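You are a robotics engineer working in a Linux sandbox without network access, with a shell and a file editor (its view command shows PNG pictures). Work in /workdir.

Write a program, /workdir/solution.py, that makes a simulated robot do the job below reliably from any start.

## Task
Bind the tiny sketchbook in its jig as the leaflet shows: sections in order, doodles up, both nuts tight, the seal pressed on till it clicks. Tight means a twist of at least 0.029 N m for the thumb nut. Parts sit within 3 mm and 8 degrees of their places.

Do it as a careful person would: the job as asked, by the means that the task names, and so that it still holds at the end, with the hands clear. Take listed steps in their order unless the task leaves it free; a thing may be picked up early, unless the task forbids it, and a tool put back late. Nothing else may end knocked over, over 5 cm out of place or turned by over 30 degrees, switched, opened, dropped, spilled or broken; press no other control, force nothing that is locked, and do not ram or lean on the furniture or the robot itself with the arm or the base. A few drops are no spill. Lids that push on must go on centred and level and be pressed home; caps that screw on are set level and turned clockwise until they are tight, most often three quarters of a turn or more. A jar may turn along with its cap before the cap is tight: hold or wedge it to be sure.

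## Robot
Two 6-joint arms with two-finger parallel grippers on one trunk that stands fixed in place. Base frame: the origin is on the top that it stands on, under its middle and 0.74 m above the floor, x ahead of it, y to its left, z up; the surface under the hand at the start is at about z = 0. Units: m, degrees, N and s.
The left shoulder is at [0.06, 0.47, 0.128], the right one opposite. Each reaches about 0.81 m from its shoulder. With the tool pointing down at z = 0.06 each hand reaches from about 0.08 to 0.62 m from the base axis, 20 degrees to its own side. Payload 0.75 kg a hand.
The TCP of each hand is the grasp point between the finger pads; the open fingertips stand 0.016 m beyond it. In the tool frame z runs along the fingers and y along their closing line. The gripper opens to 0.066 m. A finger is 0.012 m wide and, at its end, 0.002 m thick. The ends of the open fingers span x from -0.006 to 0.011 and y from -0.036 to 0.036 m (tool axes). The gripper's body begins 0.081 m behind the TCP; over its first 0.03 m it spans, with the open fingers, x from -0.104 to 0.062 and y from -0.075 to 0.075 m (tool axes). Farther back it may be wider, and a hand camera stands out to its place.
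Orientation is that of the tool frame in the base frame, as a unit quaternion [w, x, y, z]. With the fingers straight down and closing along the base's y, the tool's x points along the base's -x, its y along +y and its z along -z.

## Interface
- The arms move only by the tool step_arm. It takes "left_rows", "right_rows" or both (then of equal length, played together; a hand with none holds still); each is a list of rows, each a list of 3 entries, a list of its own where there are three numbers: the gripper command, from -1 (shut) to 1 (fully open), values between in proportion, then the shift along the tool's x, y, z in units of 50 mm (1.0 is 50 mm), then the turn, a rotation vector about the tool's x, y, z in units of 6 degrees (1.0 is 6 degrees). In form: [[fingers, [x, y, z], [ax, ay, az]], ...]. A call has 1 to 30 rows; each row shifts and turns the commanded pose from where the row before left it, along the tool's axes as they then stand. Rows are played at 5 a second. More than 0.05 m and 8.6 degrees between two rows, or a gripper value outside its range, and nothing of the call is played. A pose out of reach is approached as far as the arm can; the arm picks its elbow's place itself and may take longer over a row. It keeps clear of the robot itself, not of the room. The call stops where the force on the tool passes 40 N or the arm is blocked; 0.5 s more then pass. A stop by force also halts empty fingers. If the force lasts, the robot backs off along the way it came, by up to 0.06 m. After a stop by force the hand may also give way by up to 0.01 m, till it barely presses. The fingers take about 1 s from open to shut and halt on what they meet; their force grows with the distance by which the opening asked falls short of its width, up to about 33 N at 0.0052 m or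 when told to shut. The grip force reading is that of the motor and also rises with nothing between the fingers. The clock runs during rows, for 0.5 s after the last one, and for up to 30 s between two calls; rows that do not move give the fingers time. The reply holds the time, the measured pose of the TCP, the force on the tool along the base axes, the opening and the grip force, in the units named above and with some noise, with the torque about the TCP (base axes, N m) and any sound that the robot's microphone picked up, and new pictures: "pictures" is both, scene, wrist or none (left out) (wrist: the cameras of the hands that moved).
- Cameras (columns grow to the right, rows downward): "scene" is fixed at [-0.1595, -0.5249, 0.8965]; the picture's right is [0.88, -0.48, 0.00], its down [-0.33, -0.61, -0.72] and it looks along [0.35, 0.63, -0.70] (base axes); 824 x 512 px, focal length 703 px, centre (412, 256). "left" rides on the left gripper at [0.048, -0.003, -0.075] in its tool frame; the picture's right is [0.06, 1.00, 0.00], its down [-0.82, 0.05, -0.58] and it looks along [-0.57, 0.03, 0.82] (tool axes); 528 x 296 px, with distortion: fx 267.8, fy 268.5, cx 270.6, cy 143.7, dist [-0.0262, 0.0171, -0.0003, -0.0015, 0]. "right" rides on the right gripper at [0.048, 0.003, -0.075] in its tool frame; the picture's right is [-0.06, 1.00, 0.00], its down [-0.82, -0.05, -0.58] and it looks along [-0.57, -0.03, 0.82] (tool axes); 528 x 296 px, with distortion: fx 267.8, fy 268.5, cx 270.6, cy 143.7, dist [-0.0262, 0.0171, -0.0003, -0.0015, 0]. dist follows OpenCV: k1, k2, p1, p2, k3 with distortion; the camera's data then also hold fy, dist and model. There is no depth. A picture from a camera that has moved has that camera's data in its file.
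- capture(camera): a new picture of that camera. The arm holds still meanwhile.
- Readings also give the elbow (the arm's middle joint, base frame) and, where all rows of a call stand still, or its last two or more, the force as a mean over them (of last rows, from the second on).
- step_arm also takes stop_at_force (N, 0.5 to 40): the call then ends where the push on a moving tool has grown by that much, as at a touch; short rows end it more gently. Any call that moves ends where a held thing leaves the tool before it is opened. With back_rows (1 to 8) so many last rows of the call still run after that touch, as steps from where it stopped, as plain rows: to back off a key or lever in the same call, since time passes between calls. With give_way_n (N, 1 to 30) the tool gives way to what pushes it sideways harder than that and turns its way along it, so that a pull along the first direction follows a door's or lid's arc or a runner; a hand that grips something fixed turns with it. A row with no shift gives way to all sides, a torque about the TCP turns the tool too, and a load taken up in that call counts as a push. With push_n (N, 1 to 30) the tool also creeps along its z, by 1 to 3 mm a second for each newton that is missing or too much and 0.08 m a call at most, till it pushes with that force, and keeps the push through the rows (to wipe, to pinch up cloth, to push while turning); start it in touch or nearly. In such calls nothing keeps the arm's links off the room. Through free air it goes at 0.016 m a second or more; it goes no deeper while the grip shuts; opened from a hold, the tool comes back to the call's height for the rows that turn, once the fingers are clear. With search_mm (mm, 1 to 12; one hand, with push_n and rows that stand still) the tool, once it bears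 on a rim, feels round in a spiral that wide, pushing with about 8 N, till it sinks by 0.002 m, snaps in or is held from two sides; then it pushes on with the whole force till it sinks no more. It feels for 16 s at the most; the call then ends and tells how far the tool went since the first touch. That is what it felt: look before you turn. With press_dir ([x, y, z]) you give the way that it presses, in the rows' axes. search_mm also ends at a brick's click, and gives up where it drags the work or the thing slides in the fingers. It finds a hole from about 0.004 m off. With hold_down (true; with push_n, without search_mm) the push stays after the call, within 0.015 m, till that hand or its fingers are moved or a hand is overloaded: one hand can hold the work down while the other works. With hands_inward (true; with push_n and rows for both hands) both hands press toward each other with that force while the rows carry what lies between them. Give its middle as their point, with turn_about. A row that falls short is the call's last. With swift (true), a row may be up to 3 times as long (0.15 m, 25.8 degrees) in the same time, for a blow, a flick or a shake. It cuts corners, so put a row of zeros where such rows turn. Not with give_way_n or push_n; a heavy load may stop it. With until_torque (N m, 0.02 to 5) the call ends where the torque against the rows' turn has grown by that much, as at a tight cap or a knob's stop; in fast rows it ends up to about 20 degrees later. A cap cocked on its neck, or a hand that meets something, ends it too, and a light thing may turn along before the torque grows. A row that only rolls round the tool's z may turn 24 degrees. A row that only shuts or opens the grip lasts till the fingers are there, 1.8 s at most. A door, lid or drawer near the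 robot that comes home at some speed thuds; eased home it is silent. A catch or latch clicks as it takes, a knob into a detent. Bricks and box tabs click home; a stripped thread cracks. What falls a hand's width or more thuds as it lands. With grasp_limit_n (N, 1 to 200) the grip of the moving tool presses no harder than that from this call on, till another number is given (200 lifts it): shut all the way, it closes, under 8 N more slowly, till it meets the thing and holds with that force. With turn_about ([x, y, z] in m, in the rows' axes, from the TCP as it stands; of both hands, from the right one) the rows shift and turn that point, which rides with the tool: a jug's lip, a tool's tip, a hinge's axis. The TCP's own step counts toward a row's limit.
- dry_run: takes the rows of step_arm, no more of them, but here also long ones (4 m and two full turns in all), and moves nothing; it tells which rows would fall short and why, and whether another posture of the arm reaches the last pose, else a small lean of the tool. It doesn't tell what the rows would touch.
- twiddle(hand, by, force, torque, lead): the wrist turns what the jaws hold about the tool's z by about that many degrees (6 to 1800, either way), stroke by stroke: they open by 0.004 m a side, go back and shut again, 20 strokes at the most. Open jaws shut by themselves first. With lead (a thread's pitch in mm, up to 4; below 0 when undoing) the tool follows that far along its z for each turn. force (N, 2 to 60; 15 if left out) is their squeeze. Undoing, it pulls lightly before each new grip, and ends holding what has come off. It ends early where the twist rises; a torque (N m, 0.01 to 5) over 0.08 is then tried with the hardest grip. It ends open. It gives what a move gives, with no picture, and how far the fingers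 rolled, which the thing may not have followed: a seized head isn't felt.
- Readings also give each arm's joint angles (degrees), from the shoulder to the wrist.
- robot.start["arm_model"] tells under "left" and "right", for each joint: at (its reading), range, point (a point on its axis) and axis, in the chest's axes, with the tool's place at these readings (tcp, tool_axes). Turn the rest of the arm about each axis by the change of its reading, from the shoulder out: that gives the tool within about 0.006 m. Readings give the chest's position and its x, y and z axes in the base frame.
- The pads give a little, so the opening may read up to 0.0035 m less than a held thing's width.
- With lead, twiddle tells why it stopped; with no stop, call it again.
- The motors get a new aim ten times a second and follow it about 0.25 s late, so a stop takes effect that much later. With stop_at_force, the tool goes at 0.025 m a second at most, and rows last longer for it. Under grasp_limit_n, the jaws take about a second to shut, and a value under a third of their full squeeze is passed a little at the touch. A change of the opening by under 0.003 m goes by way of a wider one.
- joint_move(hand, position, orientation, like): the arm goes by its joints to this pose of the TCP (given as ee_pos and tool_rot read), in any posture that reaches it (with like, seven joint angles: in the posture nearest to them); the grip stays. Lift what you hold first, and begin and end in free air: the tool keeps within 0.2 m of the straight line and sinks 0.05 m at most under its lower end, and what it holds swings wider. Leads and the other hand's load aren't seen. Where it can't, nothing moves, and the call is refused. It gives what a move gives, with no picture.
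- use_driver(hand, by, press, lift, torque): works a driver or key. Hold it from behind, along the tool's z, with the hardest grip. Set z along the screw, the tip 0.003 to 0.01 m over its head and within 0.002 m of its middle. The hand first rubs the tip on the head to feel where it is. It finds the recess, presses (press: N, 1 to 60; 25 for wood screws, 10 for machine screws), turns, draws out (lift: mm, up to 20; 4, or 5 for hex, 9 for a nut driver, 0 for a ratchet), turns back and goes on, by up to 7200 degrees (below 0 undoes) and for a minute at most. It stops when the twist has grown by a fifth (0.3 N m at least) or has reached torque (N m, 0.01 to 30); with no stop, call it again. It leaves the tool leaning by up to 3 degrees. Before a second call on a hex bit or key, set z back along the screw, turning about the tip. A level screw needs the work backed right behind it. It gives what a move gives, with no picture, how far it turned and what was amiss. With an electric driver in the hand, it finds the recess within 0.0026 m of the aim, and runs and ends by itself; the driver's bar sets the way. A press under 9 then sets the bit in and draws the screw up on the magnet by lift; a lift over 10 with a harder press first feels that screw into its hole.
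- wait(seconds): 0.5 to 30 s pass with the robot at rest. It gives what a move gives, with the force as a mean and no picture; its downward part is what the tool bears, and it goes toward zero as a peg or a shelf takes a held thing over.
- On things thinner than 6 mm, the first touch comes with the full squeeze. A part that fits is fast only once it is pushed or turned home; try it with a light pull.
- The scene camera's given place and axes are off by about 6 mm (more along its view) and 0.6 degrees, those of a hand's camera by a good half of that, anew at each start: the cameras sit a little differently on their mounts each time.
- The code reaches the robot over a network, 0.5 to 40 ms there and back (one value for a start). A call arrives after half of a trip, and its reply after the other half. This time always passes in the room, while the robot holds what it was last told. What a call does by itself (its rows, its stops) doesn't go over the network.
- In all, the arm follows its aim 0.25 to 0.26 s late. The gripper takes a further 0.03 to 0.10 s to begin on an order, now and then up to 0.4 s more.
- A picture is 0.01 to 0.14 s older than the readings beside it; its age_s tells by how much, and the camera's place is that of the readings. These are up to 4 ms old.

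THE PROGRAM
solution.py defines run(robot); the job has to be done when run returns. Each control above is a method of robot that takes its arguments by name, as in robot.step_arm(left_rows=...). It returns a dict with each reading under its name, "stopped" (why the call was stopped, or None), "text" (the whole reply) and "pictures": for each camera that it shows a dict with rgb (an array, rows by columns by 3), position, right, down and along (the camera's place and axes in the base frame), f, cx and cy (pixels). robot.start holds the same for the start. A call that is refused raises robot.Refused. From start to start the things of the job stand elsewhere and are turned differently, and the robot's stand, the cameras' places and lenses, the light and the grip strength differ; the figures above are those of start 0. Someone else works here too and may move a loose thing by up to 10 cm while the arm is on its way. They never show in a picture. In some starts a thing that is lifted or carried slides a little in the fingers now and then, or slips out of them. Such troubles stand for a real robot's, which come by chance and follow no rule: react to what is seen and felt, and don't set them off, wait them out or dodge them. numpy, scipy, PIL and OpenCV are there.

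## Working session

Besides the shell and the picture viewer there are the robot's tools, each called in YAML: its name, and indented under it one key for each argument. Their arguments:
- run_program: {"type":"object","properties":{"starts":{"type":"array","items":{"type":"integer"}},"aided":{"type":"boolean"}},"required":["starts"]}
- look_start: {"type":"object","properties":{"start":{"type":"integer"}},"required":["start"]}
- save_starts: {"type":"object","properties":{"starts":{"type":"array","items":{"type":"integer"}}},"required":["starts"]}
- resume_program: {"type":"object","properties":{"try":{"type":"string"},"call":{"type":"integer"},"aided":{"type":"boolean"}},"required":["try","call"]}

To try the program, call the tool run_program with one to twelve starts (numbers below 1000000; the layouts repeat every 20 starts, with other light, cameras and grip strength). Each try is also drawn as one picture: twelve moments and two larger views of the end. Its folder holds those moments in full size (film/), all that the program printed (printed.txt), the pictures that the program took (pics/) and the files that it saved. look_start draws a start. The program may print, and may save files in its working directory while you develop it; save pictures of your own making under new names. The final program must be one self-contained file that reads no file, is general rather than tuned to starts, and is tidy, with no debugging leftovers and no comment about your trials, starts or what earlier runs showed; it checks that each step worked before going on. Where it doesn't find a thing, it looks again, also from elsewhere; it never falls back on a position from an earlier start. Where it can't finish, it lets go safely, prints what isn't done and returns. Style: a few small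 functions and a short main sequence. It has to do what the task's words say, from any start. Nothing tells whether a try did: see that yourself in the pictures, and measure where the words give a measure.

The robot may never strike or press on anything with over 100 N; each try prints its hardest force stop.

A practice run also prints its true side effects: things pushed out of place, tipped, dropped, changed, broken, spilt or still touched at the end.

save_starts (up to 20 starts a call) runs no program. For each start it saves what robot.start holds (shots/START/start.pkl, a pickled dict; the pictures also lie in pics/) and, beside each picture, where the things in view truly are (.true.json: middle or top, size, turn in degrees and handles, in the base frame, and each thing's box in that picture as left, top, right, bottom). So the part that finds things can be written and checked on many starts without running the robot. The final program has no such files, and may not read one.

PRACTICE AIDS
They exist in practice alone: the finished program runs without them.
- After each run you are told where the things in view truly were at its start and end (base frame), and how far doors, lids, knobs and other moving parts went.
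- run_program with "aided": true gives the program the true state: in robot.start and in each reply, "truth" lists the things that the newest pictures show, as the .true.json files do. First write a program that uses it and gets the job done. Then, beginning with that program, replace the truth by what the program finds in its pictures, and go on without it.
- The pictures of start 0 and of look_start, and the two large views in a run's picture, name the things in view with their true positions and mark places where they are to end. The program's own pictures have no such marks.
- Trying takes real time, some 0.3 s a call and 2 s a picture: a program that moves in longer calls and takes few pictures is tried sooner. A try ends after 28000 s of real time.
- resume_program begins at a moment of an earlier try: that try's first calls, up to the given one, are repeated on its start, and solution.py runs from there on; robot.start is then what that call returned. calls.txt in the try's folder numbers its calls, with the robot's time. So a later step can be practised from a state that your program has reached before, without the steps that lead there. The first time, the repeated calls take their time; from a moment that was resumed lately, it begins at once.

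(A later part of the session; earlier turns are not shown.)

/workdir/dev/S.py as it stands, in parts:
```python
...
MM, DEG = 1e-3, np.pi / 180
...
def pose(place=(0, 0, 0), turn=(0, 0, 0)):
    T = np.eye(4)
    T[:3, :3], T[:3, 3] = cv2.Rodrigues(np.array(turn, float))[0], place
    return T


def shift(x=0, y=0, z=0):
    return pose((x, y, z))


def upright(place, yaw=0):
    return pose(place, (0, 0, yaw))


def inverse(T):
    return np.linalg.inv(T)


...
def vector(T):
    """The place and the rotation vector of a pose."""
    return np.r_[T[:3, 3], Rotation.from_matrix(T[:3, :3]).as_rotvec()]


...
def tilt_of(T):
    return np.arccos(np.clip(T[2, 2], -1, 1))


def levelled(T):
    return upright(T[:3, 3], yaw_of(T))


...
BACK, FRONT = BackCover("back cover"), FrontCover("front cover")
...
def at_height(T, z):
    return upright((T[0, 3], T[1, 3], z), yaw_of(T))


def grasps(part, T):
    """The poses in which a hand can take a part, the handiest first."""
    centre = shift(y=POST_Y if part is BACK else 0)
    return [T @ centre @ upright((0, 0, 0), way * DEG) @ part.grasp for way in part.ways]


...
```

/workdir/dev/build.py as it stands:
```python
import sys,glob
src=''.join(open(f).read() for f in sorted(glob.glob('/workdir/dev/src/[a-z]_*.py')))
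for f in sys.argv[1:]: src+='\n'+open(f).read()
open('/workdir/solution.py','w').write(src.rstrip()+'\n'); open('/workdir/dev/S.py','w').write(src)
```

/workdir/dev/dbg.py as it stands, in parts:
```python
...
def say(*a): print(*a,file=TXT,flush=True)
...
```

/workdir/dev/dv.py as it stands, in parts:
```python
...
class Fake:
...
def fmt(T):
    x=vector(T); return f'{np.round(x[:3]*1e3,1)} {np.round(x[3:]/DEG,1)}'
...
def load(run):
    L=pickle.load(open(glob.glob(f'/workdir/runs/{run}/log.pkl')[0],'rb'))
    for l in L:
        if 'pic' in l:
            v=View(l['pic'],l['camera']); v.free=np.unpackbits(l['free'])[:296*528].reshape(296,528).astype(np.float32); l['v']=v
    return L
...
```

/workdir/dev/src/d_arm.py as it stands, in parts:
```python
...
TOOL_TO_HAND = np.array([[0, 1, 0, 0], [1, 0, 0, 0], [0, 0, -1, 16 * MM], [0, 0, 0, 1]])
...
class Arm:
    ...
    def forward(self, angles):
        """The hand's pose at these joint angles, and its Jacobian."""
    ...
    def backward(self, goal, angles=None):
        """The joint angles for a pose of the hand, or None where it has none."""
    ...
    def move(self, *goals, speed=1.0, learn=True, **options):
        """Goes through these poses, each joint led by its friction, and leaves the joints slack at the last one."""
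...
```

```bash
cd /workdir/runs; grep -n "" 011_start0/log.txt | sed -n '22,200p' | cut -d: -f2- | cut -c1-170; tail -4 011_start8/log.txt; tail -3 011_start8/calls.txt | cut -c1-400
```

```text
  c22 move r to [235.    9.8 234.4] [ -4.8 -22.1 154.1] err [ 1.   0.1 -1.3] [-0.1  0.1  0.4] F [2.7 8.9 3.1] w 66.0
#9 look right calibrate/go/run/<module>  t=55
jig [309.5 201.7   0. ] [0.  0.  0.6] [-1.284 -0.114  0.232  1.465  0.849 -0.045] [ 2.177  0.003 -0.309 -3.818 -2.292 -1.482]
  c24 move r to [230. -60. 185.] [11.8 11.8 89.4] err [-1.  -0.4  1. ] [-0.1  0.2 -0.2] F [ 0.3  0.  -0.8] w 66.0
#10 look right survey/places/locate/fetch back cover t=62
  c26 move r to [ 230. -200.  185.] [11.8 11.8 89.4] err [1.6 0.8 3.1] [-0.7 -0.8  0.1] F [4.1 5.  1.5] w 66.0
#11 look right survey/places/locate/fetch back cover t=65
  c28 move l to [230. 500. 185.] [11.8 11.8 89.4] err [-2.9  0.2  1.7] [-0.9  0.5  0. ] F [-1.4 -0.5  1.2] w 66.0
#12 look left survey/places/locate/fetch back cover t=70
  c30 move l to [230. 360. 185.] [11.8 11.8 89.4] err [-1.3 -1.1 -1.6] [0.2 0.2 0.2] F [ 1.7 -0.2 -2.8] w 66.0
#13 look left survey/places/locate/fetch back cover t=73
  c32 move l to [230. 220. 185.] [11.8 11.8 89.4] err [-0.5 -2.  -3. ] [ 0.1 -0.7  0.1] F [-0.5 -1.3 -2.4] w 66.0
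#14 look left survey/places/locate/fetch back cover t=76
  c34 move l to [230.  80. 185.] [11.8 11.8 89.4] err [-0.  -1.7 -3.1] [ 0.1 -0.9  0.1] F [-2.8  4.  -3.5] w 66.0
#15 look left survey/places/locate/fetch back cover t=79
  c36 move r to [ 280.  -271.6  110. ] [ 0.  0. 90.] err [-1.2 -0.2  3.7] [-0.5 -0.8 -0.5] F [-4.3 -3.3 -1.9] w 66.0
  c38 move l to [368.9  18.4  57.2] [-22.7  -4.9 -87.1] err [-4.6  6.  -6.6] [0.  0.5 0.4] F [ 5.4 -6.8 -3.7] w 66.0
#16 look left locate/fetch/go/run back cover t=101
  spot back cover [343.2   4.1  12.7] [-0.1 -0.2 -3.8] score 0.22
  c40 move l to [280. 295. 110.] [  0.    0.  -87.7] err [0.2 0.2 2.6] [ 0.4 -0.5  0.2] F [ 3.6 -2.1  1.8] w 66.0
  c41 move r to [190.   5. 185.] [11.8 11.8 89.4] err [ 0.5 -0.1 -3. ] [ 0.1  0.8 -0. ] F [-0.7 -1.4  0.3] w 66.0
#17 look right survey/places/locate/fetch back cover t=114
  c43 move r to [ 190. -135.  185.] [11.8 11.8 89.4] err [-0.2  0.3 -0.9] [-0.1  0.   0.2] F [2.7 3.9 0.8] w 66.0
#18 look right survey/places/locate/fetch back cover t=117
  c46 move l to [190. 565. 185.] [11.8 11.8 89.4] err [-3.8  1.2  0.5] [-0.9  0.8 -0.3] F [-4.  -2.1 -0.6] w 66.0
#19 look left survey/places/locate/fetch back cover t=125
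  c48 move l to [190. 425. 185.] [11.8 11.8 89.4] err [-0.9  1.6  0.1] [-0.5  0.4 -0.2] F [-3.1  1.8 -1.9] w 66.0
#20 look left survey/places/locate/fetch back cover t=129
  c50 move l to [190. 285. 185.] [11.8 11.8 89.4] err [-0.1 -0.6 -1.7] [-0.2 -0.4 -0.1] F [-2.2  2.6 -3.8] w 66.0
#21 look left survey/places/locate/fetch back cover t=132
  c52 move l to [190. 145. 185.] [11.8 11.8 89.4] err [-0.  -1.9 -3.2] [-0.1 -0.7  0.3] F [ 0.9 -2.6  0.4] w 66.0
#22 look left survey/places/locate/fetch back cover t=135
  c55 move l to [188.9 240.9  46. ] [  0.1  -0.2 -85.3] err [-0.6  1.6 -0.7] [0.2 0.4 0.2] F [ 1.9 -2.2 -2. ] w 66.0
#23 look left locate/fetch/go/run back cover t=151
  spot back cover [173.1 238.6  -0.2] [  0.1  -0.1 -85.5] score 0.86
  c57 move l to [187.  239.7  11.8] [  0.1  -0.1 -85.5] err [-0.6  2.5 -0.6] [0.3 0.3 0.1] F [ 2.1 -4.9 -3.6] w 49.9
  c58 fingers 0 -> 35.1 grip 8.0 z 11.2
  c59 move l to [187.  239.7  31.8] [  0.1  -0.1 -85.5] err [-0.8  1.9  0.3] [ 0.4  0.  -0.2] F [-0.5 -0.9 -2.3] w 35.1
  held [  0.  -16.7 -11.3] [0. 0. 0.]
  c60 move l to [309.4 218.4  70.8] [0.  0.  0.6] err [ 0.9  1.2 -0.5] [ 0.2 -0.1 -0.1] F [-0.4 -0.1 -2.3] w 35.1
#24 look left in_hand/go/run/<module> back cover t=164
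  fit back cover [310.6 202.4  58.4] [ 0.5 -0.8  0.6] score 0.56
  in hand [  0.3 -17.3 -11.9] [ 0.3 -0.7  0.2]
  c62 move l to [309.3 219.1  54.3] [-0.3  0.7  0.4] err [ 2.   0.5 -0. ] [ 0.2 -0.2 -0. ] F [ 2.7 -4.8 -2.1] w 35.1
  c76 settle False err [ 0.6 -0.1  1.1] [-0.2  0.2 -0.2]
  c77 move l to [309.3 219.1  46.3] [-0.3  0.7  0.4] err [ 0.3 -0.   0.8] [-0.3 -0.1 -0. ] F [-0.3  0.4  0.2] w 35.1
#25 look left in_hand/go/run/<module> back cover t=182
  fit back cover [309.9 201.5  35. ] [-0.4 -0.   0.5] score 0.72
  in hand [  0.3 -17.4 -12.3] [ 0.2 -0.7  0.1]
  c79 fingers 48 -> 48.1 grip 0.0 z 47.1
  c80 move l to [310.2 219.6  72.1] [-0.4  0.4  0.4] err [-0.6  0.7 -0. ] [-0.1  0.1  0.2] F [ 2.1 -2.7 -0.2] w 48.1
  c81 move l to [309.5 201.7  68.5] [0.  0.  0.6] err [ 0.2  0.2 -0.3] [0.1 0.1 0.1] F [ 0.9 -0.8 -0.8] w 66.0
#26 look left go/run/<module>/_run_code back cover t=187
  fit back cover [309.9 201.9  34.7] [-0.  -0.   0.1] score 0.78
book [0.4 0.2 0.2] [-0.  -0.  -0.4]
  c83 move l to [350.1 432.6  50. ] [ 0.  -0.1  4.6] err [ 0.1 -2.2  1.7] [-0.6 -0.4 -0. ] F [ 0.  -0.8 -1.4] w 66.0
#27 look left locate/fetch/go/run white section t=206
  spot white section [352.2 432.7  14.6] [ 0.  -0.   4.8] score 0.96
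  c85 move l to [352.4 430.7  12.6] [ 0.  -0.   4.8] err [ 1.3 -0.7  0.5] [-0.4 -0.1  0.5] F [ 5.2  0.2 -4.8] w 59.0
  c86 fingers 0 -> 44.5 grip 8.8 z 13.2
  c87 move l to [352.4 430.7  32.6] [ 0.  -0.   4.8] err [ 0.2 -0.8  1.9] [-0.2 -0.3  0.4] F [ 0.4  0.9 -1.4] w 44.5
  held [0.  2.5 1.4] [0. 0. 0.]
  c88 move l to [309.9 200.4  69.3] [-0.  -0.   0.1] err [ 0.4  1.2 -1. ] [ 0.   0.2 -0.2] F [-0.6 -0.3 -1.4] w 44.5
#28 look left in_hand/go/run/<module> white section t=219
  fit white section [310.4 204.3  69.5] [-0.7  0.   0. ] score 0.74
  in hand [0.1 2.8 1.1] [-0.7 -0.1  0.1]
  c90 move l to [310.1 199.8  62.1] [ 0.4 -0.2  0. ] err [ 0.9  1.  -0.9] [-0.1 -0.   0.1] F [-0.4 -0.6 -1.2] w 44.5
  c93 settle True err [ 0.  -0.3  0.5] [ 0.2  0.1 -0.1]
  c94 move l to [309.4 200.3  56.6] [ 1.3  0.5 -0.1] err [-0.4  0.9 -1.1] [ 0.3  0.2 -0.1] F [-3.   2.1 -3.6] w 44.5
#29 look left in_hand/go/run/<module> white section t=226
  fit white section [309.1 203.9  57. ] [ 1.1  0.6 -0.2] score 0.87
  in hand [0.1 2.9 1.3] [-0.3 -0.2 -0. ]
  c96 move l to [309.8 200.1  37.2] [0.7 0.1 0. ] err [0.9 0.9 0.5] [0.2 0.2 0.8] F [ 4.9 -6.5  4.1] w 44.5
#30 look left in_hand/go/run/<module> white section t=229
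  fit white section [310.8 203.7  39.1] [0.6 0.1 0.8] score 0.68
  in hand [0.1 2.9 1.3] [-0.1 -0.1 -0.1]
  c98 fingers 57 -> 57.5 grip 0.0 z 37.9
  c99 move l to [309.9 201.9  65.7] [-0.  -0.   0.1] err [0.1 1.4 0. ] [0.2 0.  0.1] F [ 0.6 -1.2 -0.8] w 57.5
#31 look left go/run/<module>/_run_code/_run_module_as_main white section t=233
  fit white section [310.2 203.2  38. ] [-0.  -0.2  1.4] score 0.84
  placed [0.3 0.3 1.2] [-0.  -0.2  1.3]
  c101 move r to [ 249.8 -145.2   49. ] [-0.   0.  -4.1] err [ 0.3 -1.8 -0.9] [-0.   0.1 -0.5] F [-2.5 -3.8 -3.4] w 66.0
#32 look right locate/fetch/go/run pink section t=247
  spot pink section [ 251.7 -144.2   16.3] [ 0.   0.  -4.1] score 0.94
  c103 move r to [ 251.6 -146.2   14.3] [ 0.   0.  -4.1] err [ 1.6 -1.2 -0.8] [-0.1 -0.2 -0.4] F [-0.3 -0.3 -2.1] w 59.0
  c104 fingers 0 -> 44.5 grip 8.9 z 13.6
  c105 move r to [ 251.6 -146.2   34.3] [ 0.   0.  -4.1] err [ 2.  -0.2  0.9] [ 0.  -0.2 -0.4] F [0.8 1.1 0.5] w 44.5
  held [0.  2.9 2.7] [0. 0. 0.]
  c106 move l to [280.  337.9 110. ] [0.  0.  0.1] err [-0.4 -0.1  2. ] [-0.3 -0.1 -0.3] F [-0.1  0.7 -0.7] w 66.0
  c107 move r to [142.1  47.9  22.3] [ 0.  0. 45.] err [-0.  -2.3 -6.8] [-0.6  0.6 -0. ] F [ 0.3  0.7 -2.8] w 44.5
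  c108 move r to [142.1  47.9  -2.7] [ 0.  0. 45.] err [ 0.8 -1.9  4.3] [ 0. -0.  0.] F [1.2 5.3 8.9] w 44.5
  c109 fingers 57 -> 57.2 grip 0.1 z 1.6
  c110 move r to [146.8  48.2  26.6] [ 0.2 -0.3 44.4] err [ 0.1 -1.9 -5.1] [-0.3  0.2 -0.2] F [ 1.6  6.9 -0.8] w 57.5
  c111 move r to [ 280.  -239.3  110. ] [ 0.   0.  44.2] err [1.  0.1 3. ] [ 0.2 -0.9  0.1] F [1.1 1.6 0.3] w 57.5
  c112 move l to [139.3  50.7  33. ] [ 0.  0. 45.] err [ 2.2  1.  -4.8] [ 0.6 -0.5  0. ] F [-1.3  5.5 -1.5] w 66.0
#33 look left locate/fetch/go/run pink section t=275
  spot pink section [139.8  50.3   0.2] [ 0.1  0.  45. ] score 0.88
  c114 move l to [141.2  48.8  -1.8] [ 0.1  0.  45. ] err [ 1.5 -1.   2.4] [ 0.  -0.  -0.3] F [ 0.1 -3.7 11.5] w 58.8
  c115 fingers 0 -> 44.5 grip 8.9 z 0.7
  c116 move l to [141.2  48.8  18.2] [ 0.1  0.  45. ] err [ 2.1 -0.2 -3.6] [ 0.4 -0.6  0.3] F [-0.1 -6.3 -1.6] w 44.5
  held [ 0.   3.  -0.4] [0. 0. 0.]
  c117 move l to [309.9 199.9  71.2] [-0.  -0.   0.1] err [-0.   0.5 -0.1] [ 0.1 -0.1  0.1] F [ 0.4  0.4 -1.5] w 44.5
#34 look left in_hand/go/run/<module> pink section t=287
  fit pink section [310.1 203.5  70.9] [-0.3  0.2  0.3] score 0.82
  in hand [ 0.2  3.  -0.3] [-0.4  0.3  0.1]
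  c119 move l to [310.1 199.5  63.5] [ 0.1 -0.6  0. ] err [ 0.8 -0.2 -0.2] [0.1 0.1 0.3] F [-0.4 -1.3 -2.8] w 44.5
  c123 settle True err [ 0.2 -0.3  0.6] [-0.3 -0.3 -0.1]
  c124 move l to [309.6 200.1  58.1] [ 0.5 -0.3 -0. ] err [0.5 0.  0.3] [-0.1  0.1  0.2] F [ 0.  -1.  -1.7] w 44.5
#35 look left in_hand/go/run/<module> pink section t=295
  fit pink section [310.2 203.   58.3] [ 0.7 -0.1  0.1] score 0.70
  in hand [ 0.1  2.9 -0.1] [ 0.3  0.1 -0. ]
  c126 move l to [309.8 199.9  39.5] [ 0.4 -0.3  0. ] err [ 0.8 -0.5  0.7] [-0.3  0.   0.4] F [-0.3  0.5 -0.8] w 44.5
#36 look left in_hand/go/run/<module> pink section t=299
  fit pink section [310.6 202.7  40.5] [2.8 0.3 0.5] score 0.66
  in hand [0.1 3.3 0.2] [2.7 0.6 0.1]
  c128 fingers 57 -> 57.5 grip 0.2 z 40.3
  c129 move l to [309.9 201.9  65.7] [-0.  -0.   0.1] err [0.5 0.4 0.2] [-0.2 -0.1  0.2] F [-3.1  2.9 -2. ] w 57.5
#37 look left go/run/<module>/_run_code/_run_module_as_main pink section t=302
  fit pink section [310.4 202.3  39.6] [0.3 0.1 0.9] score 0.72
  placed [ 0.5 -0.6  0.9] [0.3 0.1 0.8]
  c131 move l to [260.9 503.3  48.9] [-0.  -0.   4.8] err [ 1.9 -2.2  1.1] [-0.8 -0.8  0.4] F [ 0.   0.2 -4.4] w 66.0
#38 look left locate/fetch/go/run blue section t=314
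  spot blue section [261.5 503.8  15.2] [ 0.  -0.   4.6] score 0.93
  c133 move l to [261.7 501.8  13.2] [ 0.  -0.   4.6] err [ 2.3 -2.1  1.2] [-0.7 -0.4  0.5] F [ 5.1  0.1 -0.3] w 59.3
  c134 fingers 0 -> 44.5 grip 8.3 z 14.6
  c135 move l to [261.7 501.8  33.2] [ 0.  -0.   4.6] err [ 2.1 -2.   2.2] [-0.6 -0.8  0.4] F [-3.1  0.7  2. ] w 44.5
  held [0.  4.2 0.7] [0. 0. 0.]
  c136 move l to [309.9 198.7  70. ] [-0.  -0.   0.1] err [ 0.   0.1 -1.7] [0.  0.2 0.2] F [-0.9  1.  -1.8] w 44.5
#39 look left in_hand/go/run/<module> blue section t=327
  fit blue section [310.2 203.6  68.7] [0.6 0.6 0.3] score 0.78
  in hand [0.1 4.9 0.4] [0.6 0.4 0. ]
  c138 move l to [310.1 197.6  62.9] [-0.9 -0.7  0.1] err [ 1.1  0.3 -0.2] [ 0.  -0.   0.2] F [ 0.  -0.5 -2.5] w 44.5
  c150 settle True err [ 0.2  0.2 -0.7] [ 0.7  0.9 -0.4]
  c151 move l to [309.6 198.6  56.3] [ 0.5  0.8 -0.3] err [ 0.2  0.5 -0.1] [0.  0.1 0.1] F [-3.8  3.  -2. ] w 44.5
#40 look left in_hand/go/run/<module> blue section t=343
  fit blue section [309.9 203.9  56.7] [ 1.5  1.4 -0.6] score 0.81
  in hand [0.1 5.  0.5] [ 0.9  0.5 -0.4]
  c153 move l to [309.8 197.9  41.3] [-0.6 -0.5  0.1] err [ 0.7  0.5 -0.1] [0.2 0.2 0.5] F [-0.1 -0.4 -1.6] w 44.5
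#41 look left in_hand/go/run/<module> blue section t=347
  fit blue section [310.6 203.2  41.7] [ 2.1 -0.3  0.4] score 0.80
  in hand [0.1 4.8 0.5] [ 2.5  0.  -0.2]
  c155 fingers 57 -> 57.5 grip 0.0 z 41.2
  c156 move l to [309.9 201.9  65.7] [-0.  -0.   0.1] err [0.5 1.5 0. ] [-0.2  0.3  0.2] F [ 3.6 -5.3 -0.7] w 57.5
#42 look left go/run/<module>/_run_code/_run_module_as_main blue section t=350
  fit blue section [309.6 202.9  41.6] [0.3 0.3 0.7] score 0.76
  placed [-0.4  0.   0.8] [0.3 0.3 0.6]
  c158 move l to [270. 420. 150.] [0. 0. 0.] err [-1.2 -0.2  1.9] [-0.4 -0.4 -0.3] F [-4.6  1.4 -2.4] w 66.0
#14 look left survey/places/locate/fetch back cover t=78
  c34 move l to [230.  80. 185.] [11.8 11.8 89.4] err [ 0.9 -1.4 -0.5] [ 0.  -0.6 -0.3] F [-0.2  0.5  0.3] w 65.9
#15 look left survey/places/locate/fetch back cover t=81
  STOP left time: 93.3 | left_ee_pos: [0.2158, 0.4554, 0.0719] | left_tool_rot: [0.116, -0.48, 0.867, 0.07] | left_wrist_force: [-0.4, 0.5, 4.1] | left_wrist_torque: [-0.02, 0.15, 0.07] | left_grip_width: 0.0659 | left_grip_force: 0.0 | left_joint angles: [25.4, -34.2, 0.0, 153.2, -17.9, 61.0, 92.0] | left_elbow: [-0.0478, 0.5
34 80.2 s step_arm
35 81.0 s step_arm
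36 93.3 s step_arm
```

```bash
cd /workdir/dev; cat > t17.py <<'E'
from dv import *
L=pickle.load(open('/workdir/runs/011_start8/log.pkl','rb'))
for l in L:
    for f in l['fits']: print(l['tag'][:10],f[0],fmt(f[1]),f[2])
st=pickle.load(open('/workdir/shots/8/start.pkl','rb')); a=Arm(Fake(st),'left')
T=max([f for l in L for f in l['fits']],key=lambda f:f[2])[1]
for g in grasps(BACK,T): print(fmt(g),tilt_of(g)/DEG,a.backward(g@shift(y=.003,z=.035))/DEG, a.backward(at_height(g,.09))/DEG)
print(a.pivots)
E
python t17.py; grep -o "left_elbow.*" ../runs/011_start8/log.txt; grep -rn "out of reach" /workdir/runs/00*/printed.txt | cut -c1-600 | head -3
```

```text
survey/pla back cover [356.6 -29.9  19.2] [-8.   2.  -5.4] 0.5029468516327301
survey/pla back cover [231.7 489.3  13.2] [ -7.7 -26.9 148.5] 0.5927556323448397
survey/pla back cover [221.  497.2  18.7] [10.2 16.  72.8] 0.3611162578296714
survey/pla back cover [362.6 -13.9  13.9] [  -9.5  -25.6 -104.5] 0.3803021892462508
[223.1 474.2  19.5] [ -7.7 -26.9 148.5] 20.67173793189027 [ 32.591 -33.73  155.422 -23.696  61.186 105.196] [ -1.432 -33.927 144.311   0.042  69.647  59.087]
[220.4 469.3  17.4] [ 20.1  -5.8 -29.1] 20.67173793189027 [ 32.632 -33.678 155.402 -23.8    61.195 -74.704] [   0.356  -34.582  144.688   -0.044   69.88  -119.095]
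[[0.06  0.47  0.08 ]
 [0.06  0.47  0.128]
 [0.003 0.498 0.427]
 [0.172 0.416 0.497]
 [0.256 0.374 0.531]
 [0.255 0.375 0.427]]
left_elbow: [-0.0478, 0.5
```

View /workdir/runs/011_start8/film.png

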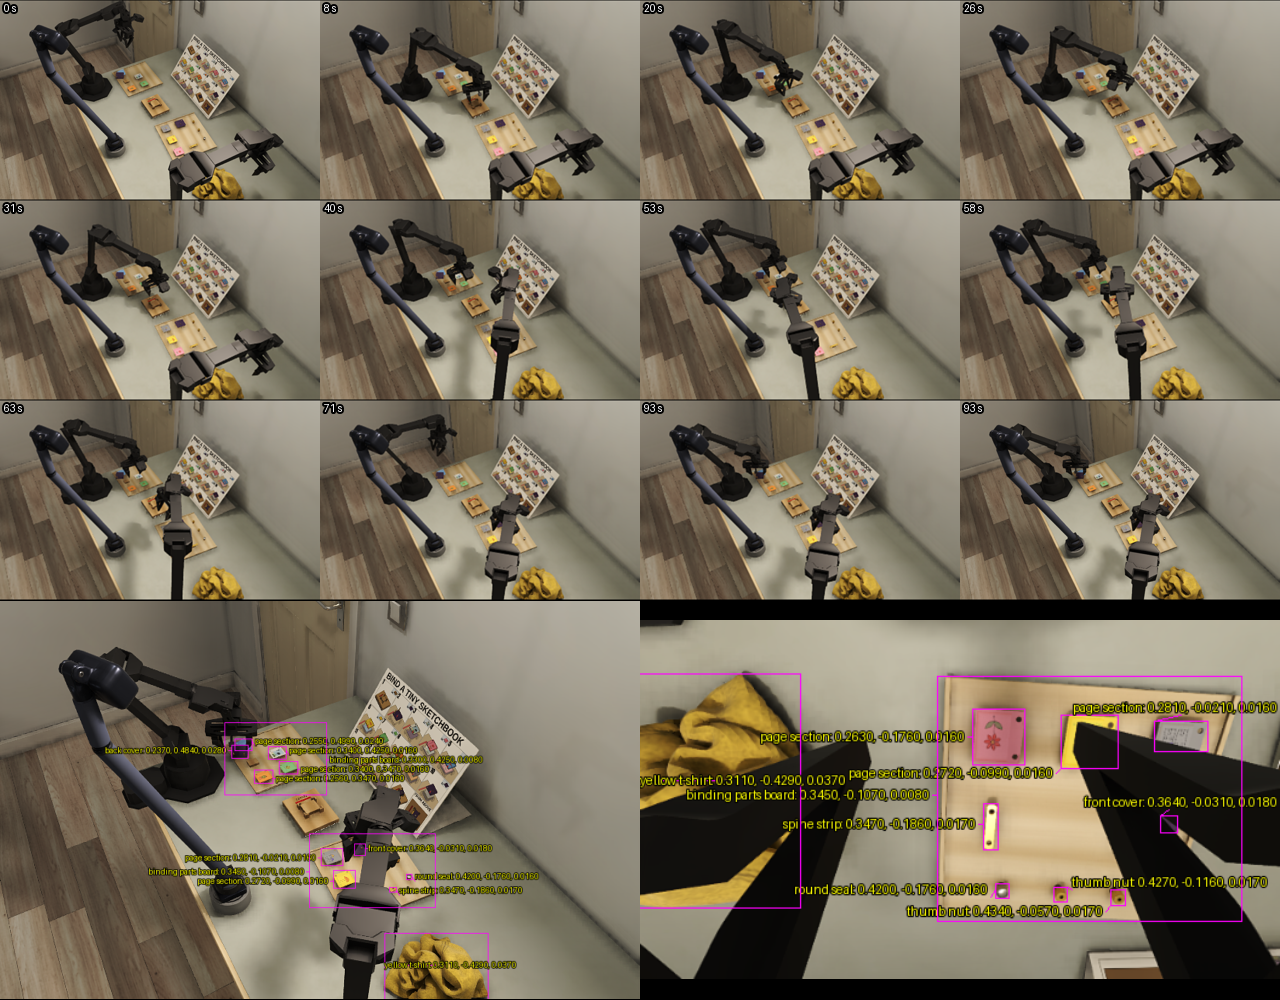

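```bash
cd /workdir/dev; cat > x3.py <<'E'
def go(robot):
    L=Arm(robot,'left')
    L.move(upright((0.3,0.47,0.12),0))
    def dry(*goals):
        q=[L.aim]
        for g in goals:
            e=L.backward(g); n=int(np.abs(e-q[-1]).max()/(25*DEG))+1; q+=list(q[-1]+(e-q[-1])*np.arange(1,n+1)[:,None]/n)
        tools=[L.forward(x)[0]@inverse(TOOL_TO_HAND) for x in q]
        steps=[vector(inverse(a)@b) for a,b in zip(tools,tools[1:])]
        r=robot.dry_run(left_rows=[[1,(s[:3]/0.05).tolist(),(s[3:]/(6*DEG)).tolist()] for s in steps])
        return r
    for g in (pose(np.array([223.1,474.2,19.5])*MM,np.array([-7.7,-26.9,148.5])*DEG),pose(np.array([220.4,469.3,17.4])*MM,np.array([20.1,-5.8,-29.1])*DEG)):
        for T in(g@shift(y=.003,z=.035),g,levelled(g)@shift(z=.035),levelled(g)):
            r=dry(T); say(fmt(T),{k:v for k,v in r.items() if k!='pictures'})
    for yaw in range(-180,180,45):
        for z in(0.01,0.05,0.09):
            for rad in np.arange(0.10,0.26,0.015):
                T=upright((0.06+rad*0.8,0.47-rad*0.6,z),yaw*DEG)
                if L.backward(T) is None: continue
                t=dry(T)['text']
                if 'short' not in t and 'out of reach' not in t: break
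            say(yaw,z,round(rad,3),t[:60])
E
python build.py dbg.py x3.py
```

```text
(no output)
```

run_program:
  starts: [8]

```text
start 8: the program ran to its end; ended at 8 s after 103 calls; force stops 0; side effects: none; picture: runs/012_start8/film.png
truly, at the start (base frame, m): back cover middle [0.237, 0.484, 0.028], turned 61.0 degrees; page section middle [0.34, 0.425, 0.016], turned -90.0 degrees; page section middle [0.263, -0.176, 0.016], turned -96.0 degrees; page section middle [0.255, 0.499, 0.024], turned -91.0 degrees; page section middle [0.272, -0.099, 0.016], turned -96.0 degrees; page section middle [0.34, 0.347, 0.016], turned -90.0 degrees; page section middle [0.256, 0.347, 0.016], turned -90.0 degrees; page section middle [0.281, -0.021, 0.016], turned -96.0 degrees; front cover middle [0.364, -0.031, 0.018], turned -96.0 degrees; spine strip middle [0.347, -0.186, 0.017], turned -96.0 degrees; thumb nut middle [0.434, -0.057, 0.017], turned -96.0 degrees; thumb nut middle [0.427, -0.116, 0.017], turned -96.0 degrees; round seal middle [0.42, -0.176, 0.016], turned -96.0 degrees; yellow t-shirt middle [0.311, -0.429, 0.037], its own corners (two of the hem, then the upper outer ends) [[0.23, -0.384, 0.002], [0.398, -0.36, 0.012], [0.376, -0.414, 0.001], [0.276, -0.43, 0.001]], the middle of its top edge [0.398, -0.489, 0.006], 19% lying open; binding parts board middle [0.33, 0.425, 0.008], turned -90.0 degrees; binding jig middle [0.31, 0.15, 0.02], turned -90.0 degrees
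truly, at the end (base frame, m): back cover middle [0.237, 0.484, 0.028], turned 61.0 degrees; page section middle [0.34, 0.425, 0.016], turned -90.0 degrees; page section middle [0.263, -0.176, 0.016], turned -96.0 degrees; page section middle [0.255, 0.499, 0.024], turned -91.0 degrees; page section middle [0.272, -0.099, 0.016], turned -96.0 degrees; page section middle [0.34, 0.347, 0.016], turned -90.0 degrees; page section middle [0.256, 0.347, 0.016], turned -90.0 degrees; page section middle [0.281, -0.021, 0.016], turned -96.0 degrees; front cover middle [0.364, -0.031, 0.018], turned -96.0 degrees; spine strip middle [0.347, -0.186, 0.017], turned -96.0 degrees; thumb nut middle [0.434, -0.057, 0.017], turned -96.0 degrees; thumb nut middle [0.427, -0.116, 0.017], turned -96.0 degrees; round seal middle [0.42, -0.176, 0.016], turned -96.0 degrees; binding parts board middle [0.33, 0.425, 0.008], turned -90.0 degrees; yellow t-shirt middle [0.311, -0.429, 0.037], its own corners (two of the hem, then the upper outer ends) [[0.23, -0.384, 0.002], [0.398, -0.36, 0.012], [0.376, -0.414, 0.001], [0.276, -0.43, 0.001]], the middle of its top edge [0.398, -0.489, 0.006], 19% lying open; binding jig middle [0.31, 0.15, 0.02], turned -90.0 degrees
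```

```bash
cd /workdir/runs; cut -c1-520 012_start8/log.txt
```

```text
  c1 move l to [300. 470. 120.] [0. 0. 0.] err [-1.4 -0.4 -1.1] [-0.4  0.2 -0. ] F [ 4.   0.6 -3.9] w 65.9
[215.4 461.1  51.2] [ -7.7 -26.9 148.5] {'stopped': None, 'text': "left hand would fall short: row 8 (row 8: the arm would meet the robot's body; short by 0.004 m and 7.0 degrees; no clear posture reaches the last pose from here; it does with the tool turned by [-4.0, 14.0, 4.0] degrees about the base axes)", 'left hand would fall short': "row 8 (row 8: the arm would meet the robot's body; short by 0.004 m and 7.0 degrees; no clear posture reaches the last pose from here; it does with the tool turned by [-4.0, 14.0
[223.1 474.2  19.5] [ -7.7 -26.9 148.5] {'stopped': None, 'text': "left hand would fall short: row 8 (row 8: the arm would meet the robot's body; short by 0.015 m and 18.0 degrees; no clear posture reaches the last pose from here; it does with the tool turned by [-9.0, 28.0, 7.0] degrees about the base axes)", 'left hand would fall short': "row 8 (row 8: the arm would meet the robot's body; short by 0.015 m and 18.0 degrees; no clear posture reaches the last pose from here; it does with the tool turned by [-9.0, 28
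[223.1 474.2  54.5] [  0.    0.  150.6] {'stopped': None, 'text': 'every row is in reach', 'every row is in reach': ''}
[223.1 474.2  19.5] [  0.    0.  150.6] {'stopped': None, 'text': "left hand would fall short: row 6 (row 6: the arm would meet the robot's body; short by 0.009 m and 10.0 degrees; no clear posture reaches the last pose from here; it does with the tool turned by [-4.0, 14.0, 0.0] degrees about the base axes)", 'left hand would fall short': "row 6 (row 6: the arm would meet the robot's body; short by 0.009 m and 10.0 degrees; no clear posture reaches the last pose from here; it does with the tool turned by [-4.0, 14
[215.4 461.1  51.2] [ 20.1  -5.8 -29.1] {'stopped': None, 'text': "left hand would fall short: row 2 (row 2: the arm would meet the robot's body; short by 0.009 m and 3.0 degrees; no clear posture reaches the last pose from here; it does with the tool turned by [7.0, 12.0, 5.0] degrees about the base axes)", 'left hand would fall short': "row 2 (row 2: the arm would meet the robot's body; short by 0.009 m and 3.0 degrees; no clear posture reaches the last pose from here; it does with the tool turned by [7.0, 12.0, 
[220.4 469.3  17.4] [ 20.1  -5.8 -29.1] {'stopped': None, 'text': "left hand would fall short: row 2 (row 2: the arm would meet the robot's body; short by 0.025 m and 7.0 degrees; no clear posture reaches the last pose from here; it does with the tool turned by [14.0, 25.0, 11.0] degrees about the base axes)", 'left hand would fall short': "row 2 (row 2: the arm would meet the robot's body; short by 0.025 m and 7.0 degrees; no clear posture reaches the last pose from here; it does with the tool turned by [14.0, 25.
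[220.4 469.3  52.4] [  0.    0.  -29.4] {'stopped': None, 'text': 'every row is in reach', 'every row is in reach': ''}
[220.4 469.3  17.4] [  0.    0.  -29.4] {'stopped': None, 'text': "left hand would fall short: row 2 (row 2: the arm would meet the robot's body; short by 0.012 m and 3.0 degrees; no clear posture reaches the last pose from here; it does with the tool turned by [7.0, 13.0, 0.0] degrees about the base axes)", 'left hand would fall short': "row 2 (row 2: the arm would meet the robot's body; short by 0.012 m and 3.0 degrees; no clear posture reaches the last pose from here; it does with the tool turned by [7.0, 13.0, 
-180 0.01 0.19 every row is in reach
-180 0.05 0.16 every row is in reach
-180 0.09 0.1 every row is in reach
-135 0.01 0.16 every row is in reach
-135 0.05 0.145 every row is in reach
-135 0.09 0.1 every row is in reach
-90 0.01 0.175 every row is in reach
-90 0.05 0.16 every row is in reach
-90 0.09 0.1 every row is in reach
-45 0.01 0.175 every row is in reach
-45 0.05 0.175 every row is in reach
-45 0.09 0.1 every row is in reach
0 0.01 0.19 every row is in reach
0 0.05 0.16 every row is in reach
0 0.09 0.1 every row is in reach
45 0.01 0.145 every row is in reach
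45 0.05 0.13 every row is in reach
45 0.09 0.1 every row is in reach
90 0.01 0.175 every row is in reach
90 0.05 0.16 every row is in reach
90 0.09 0.1 every row is in reach
135 0.01 0.175 every row is in reach
135 0.05 0.175 every row is in reach
135 0.09 0.1 every row is in reach
```

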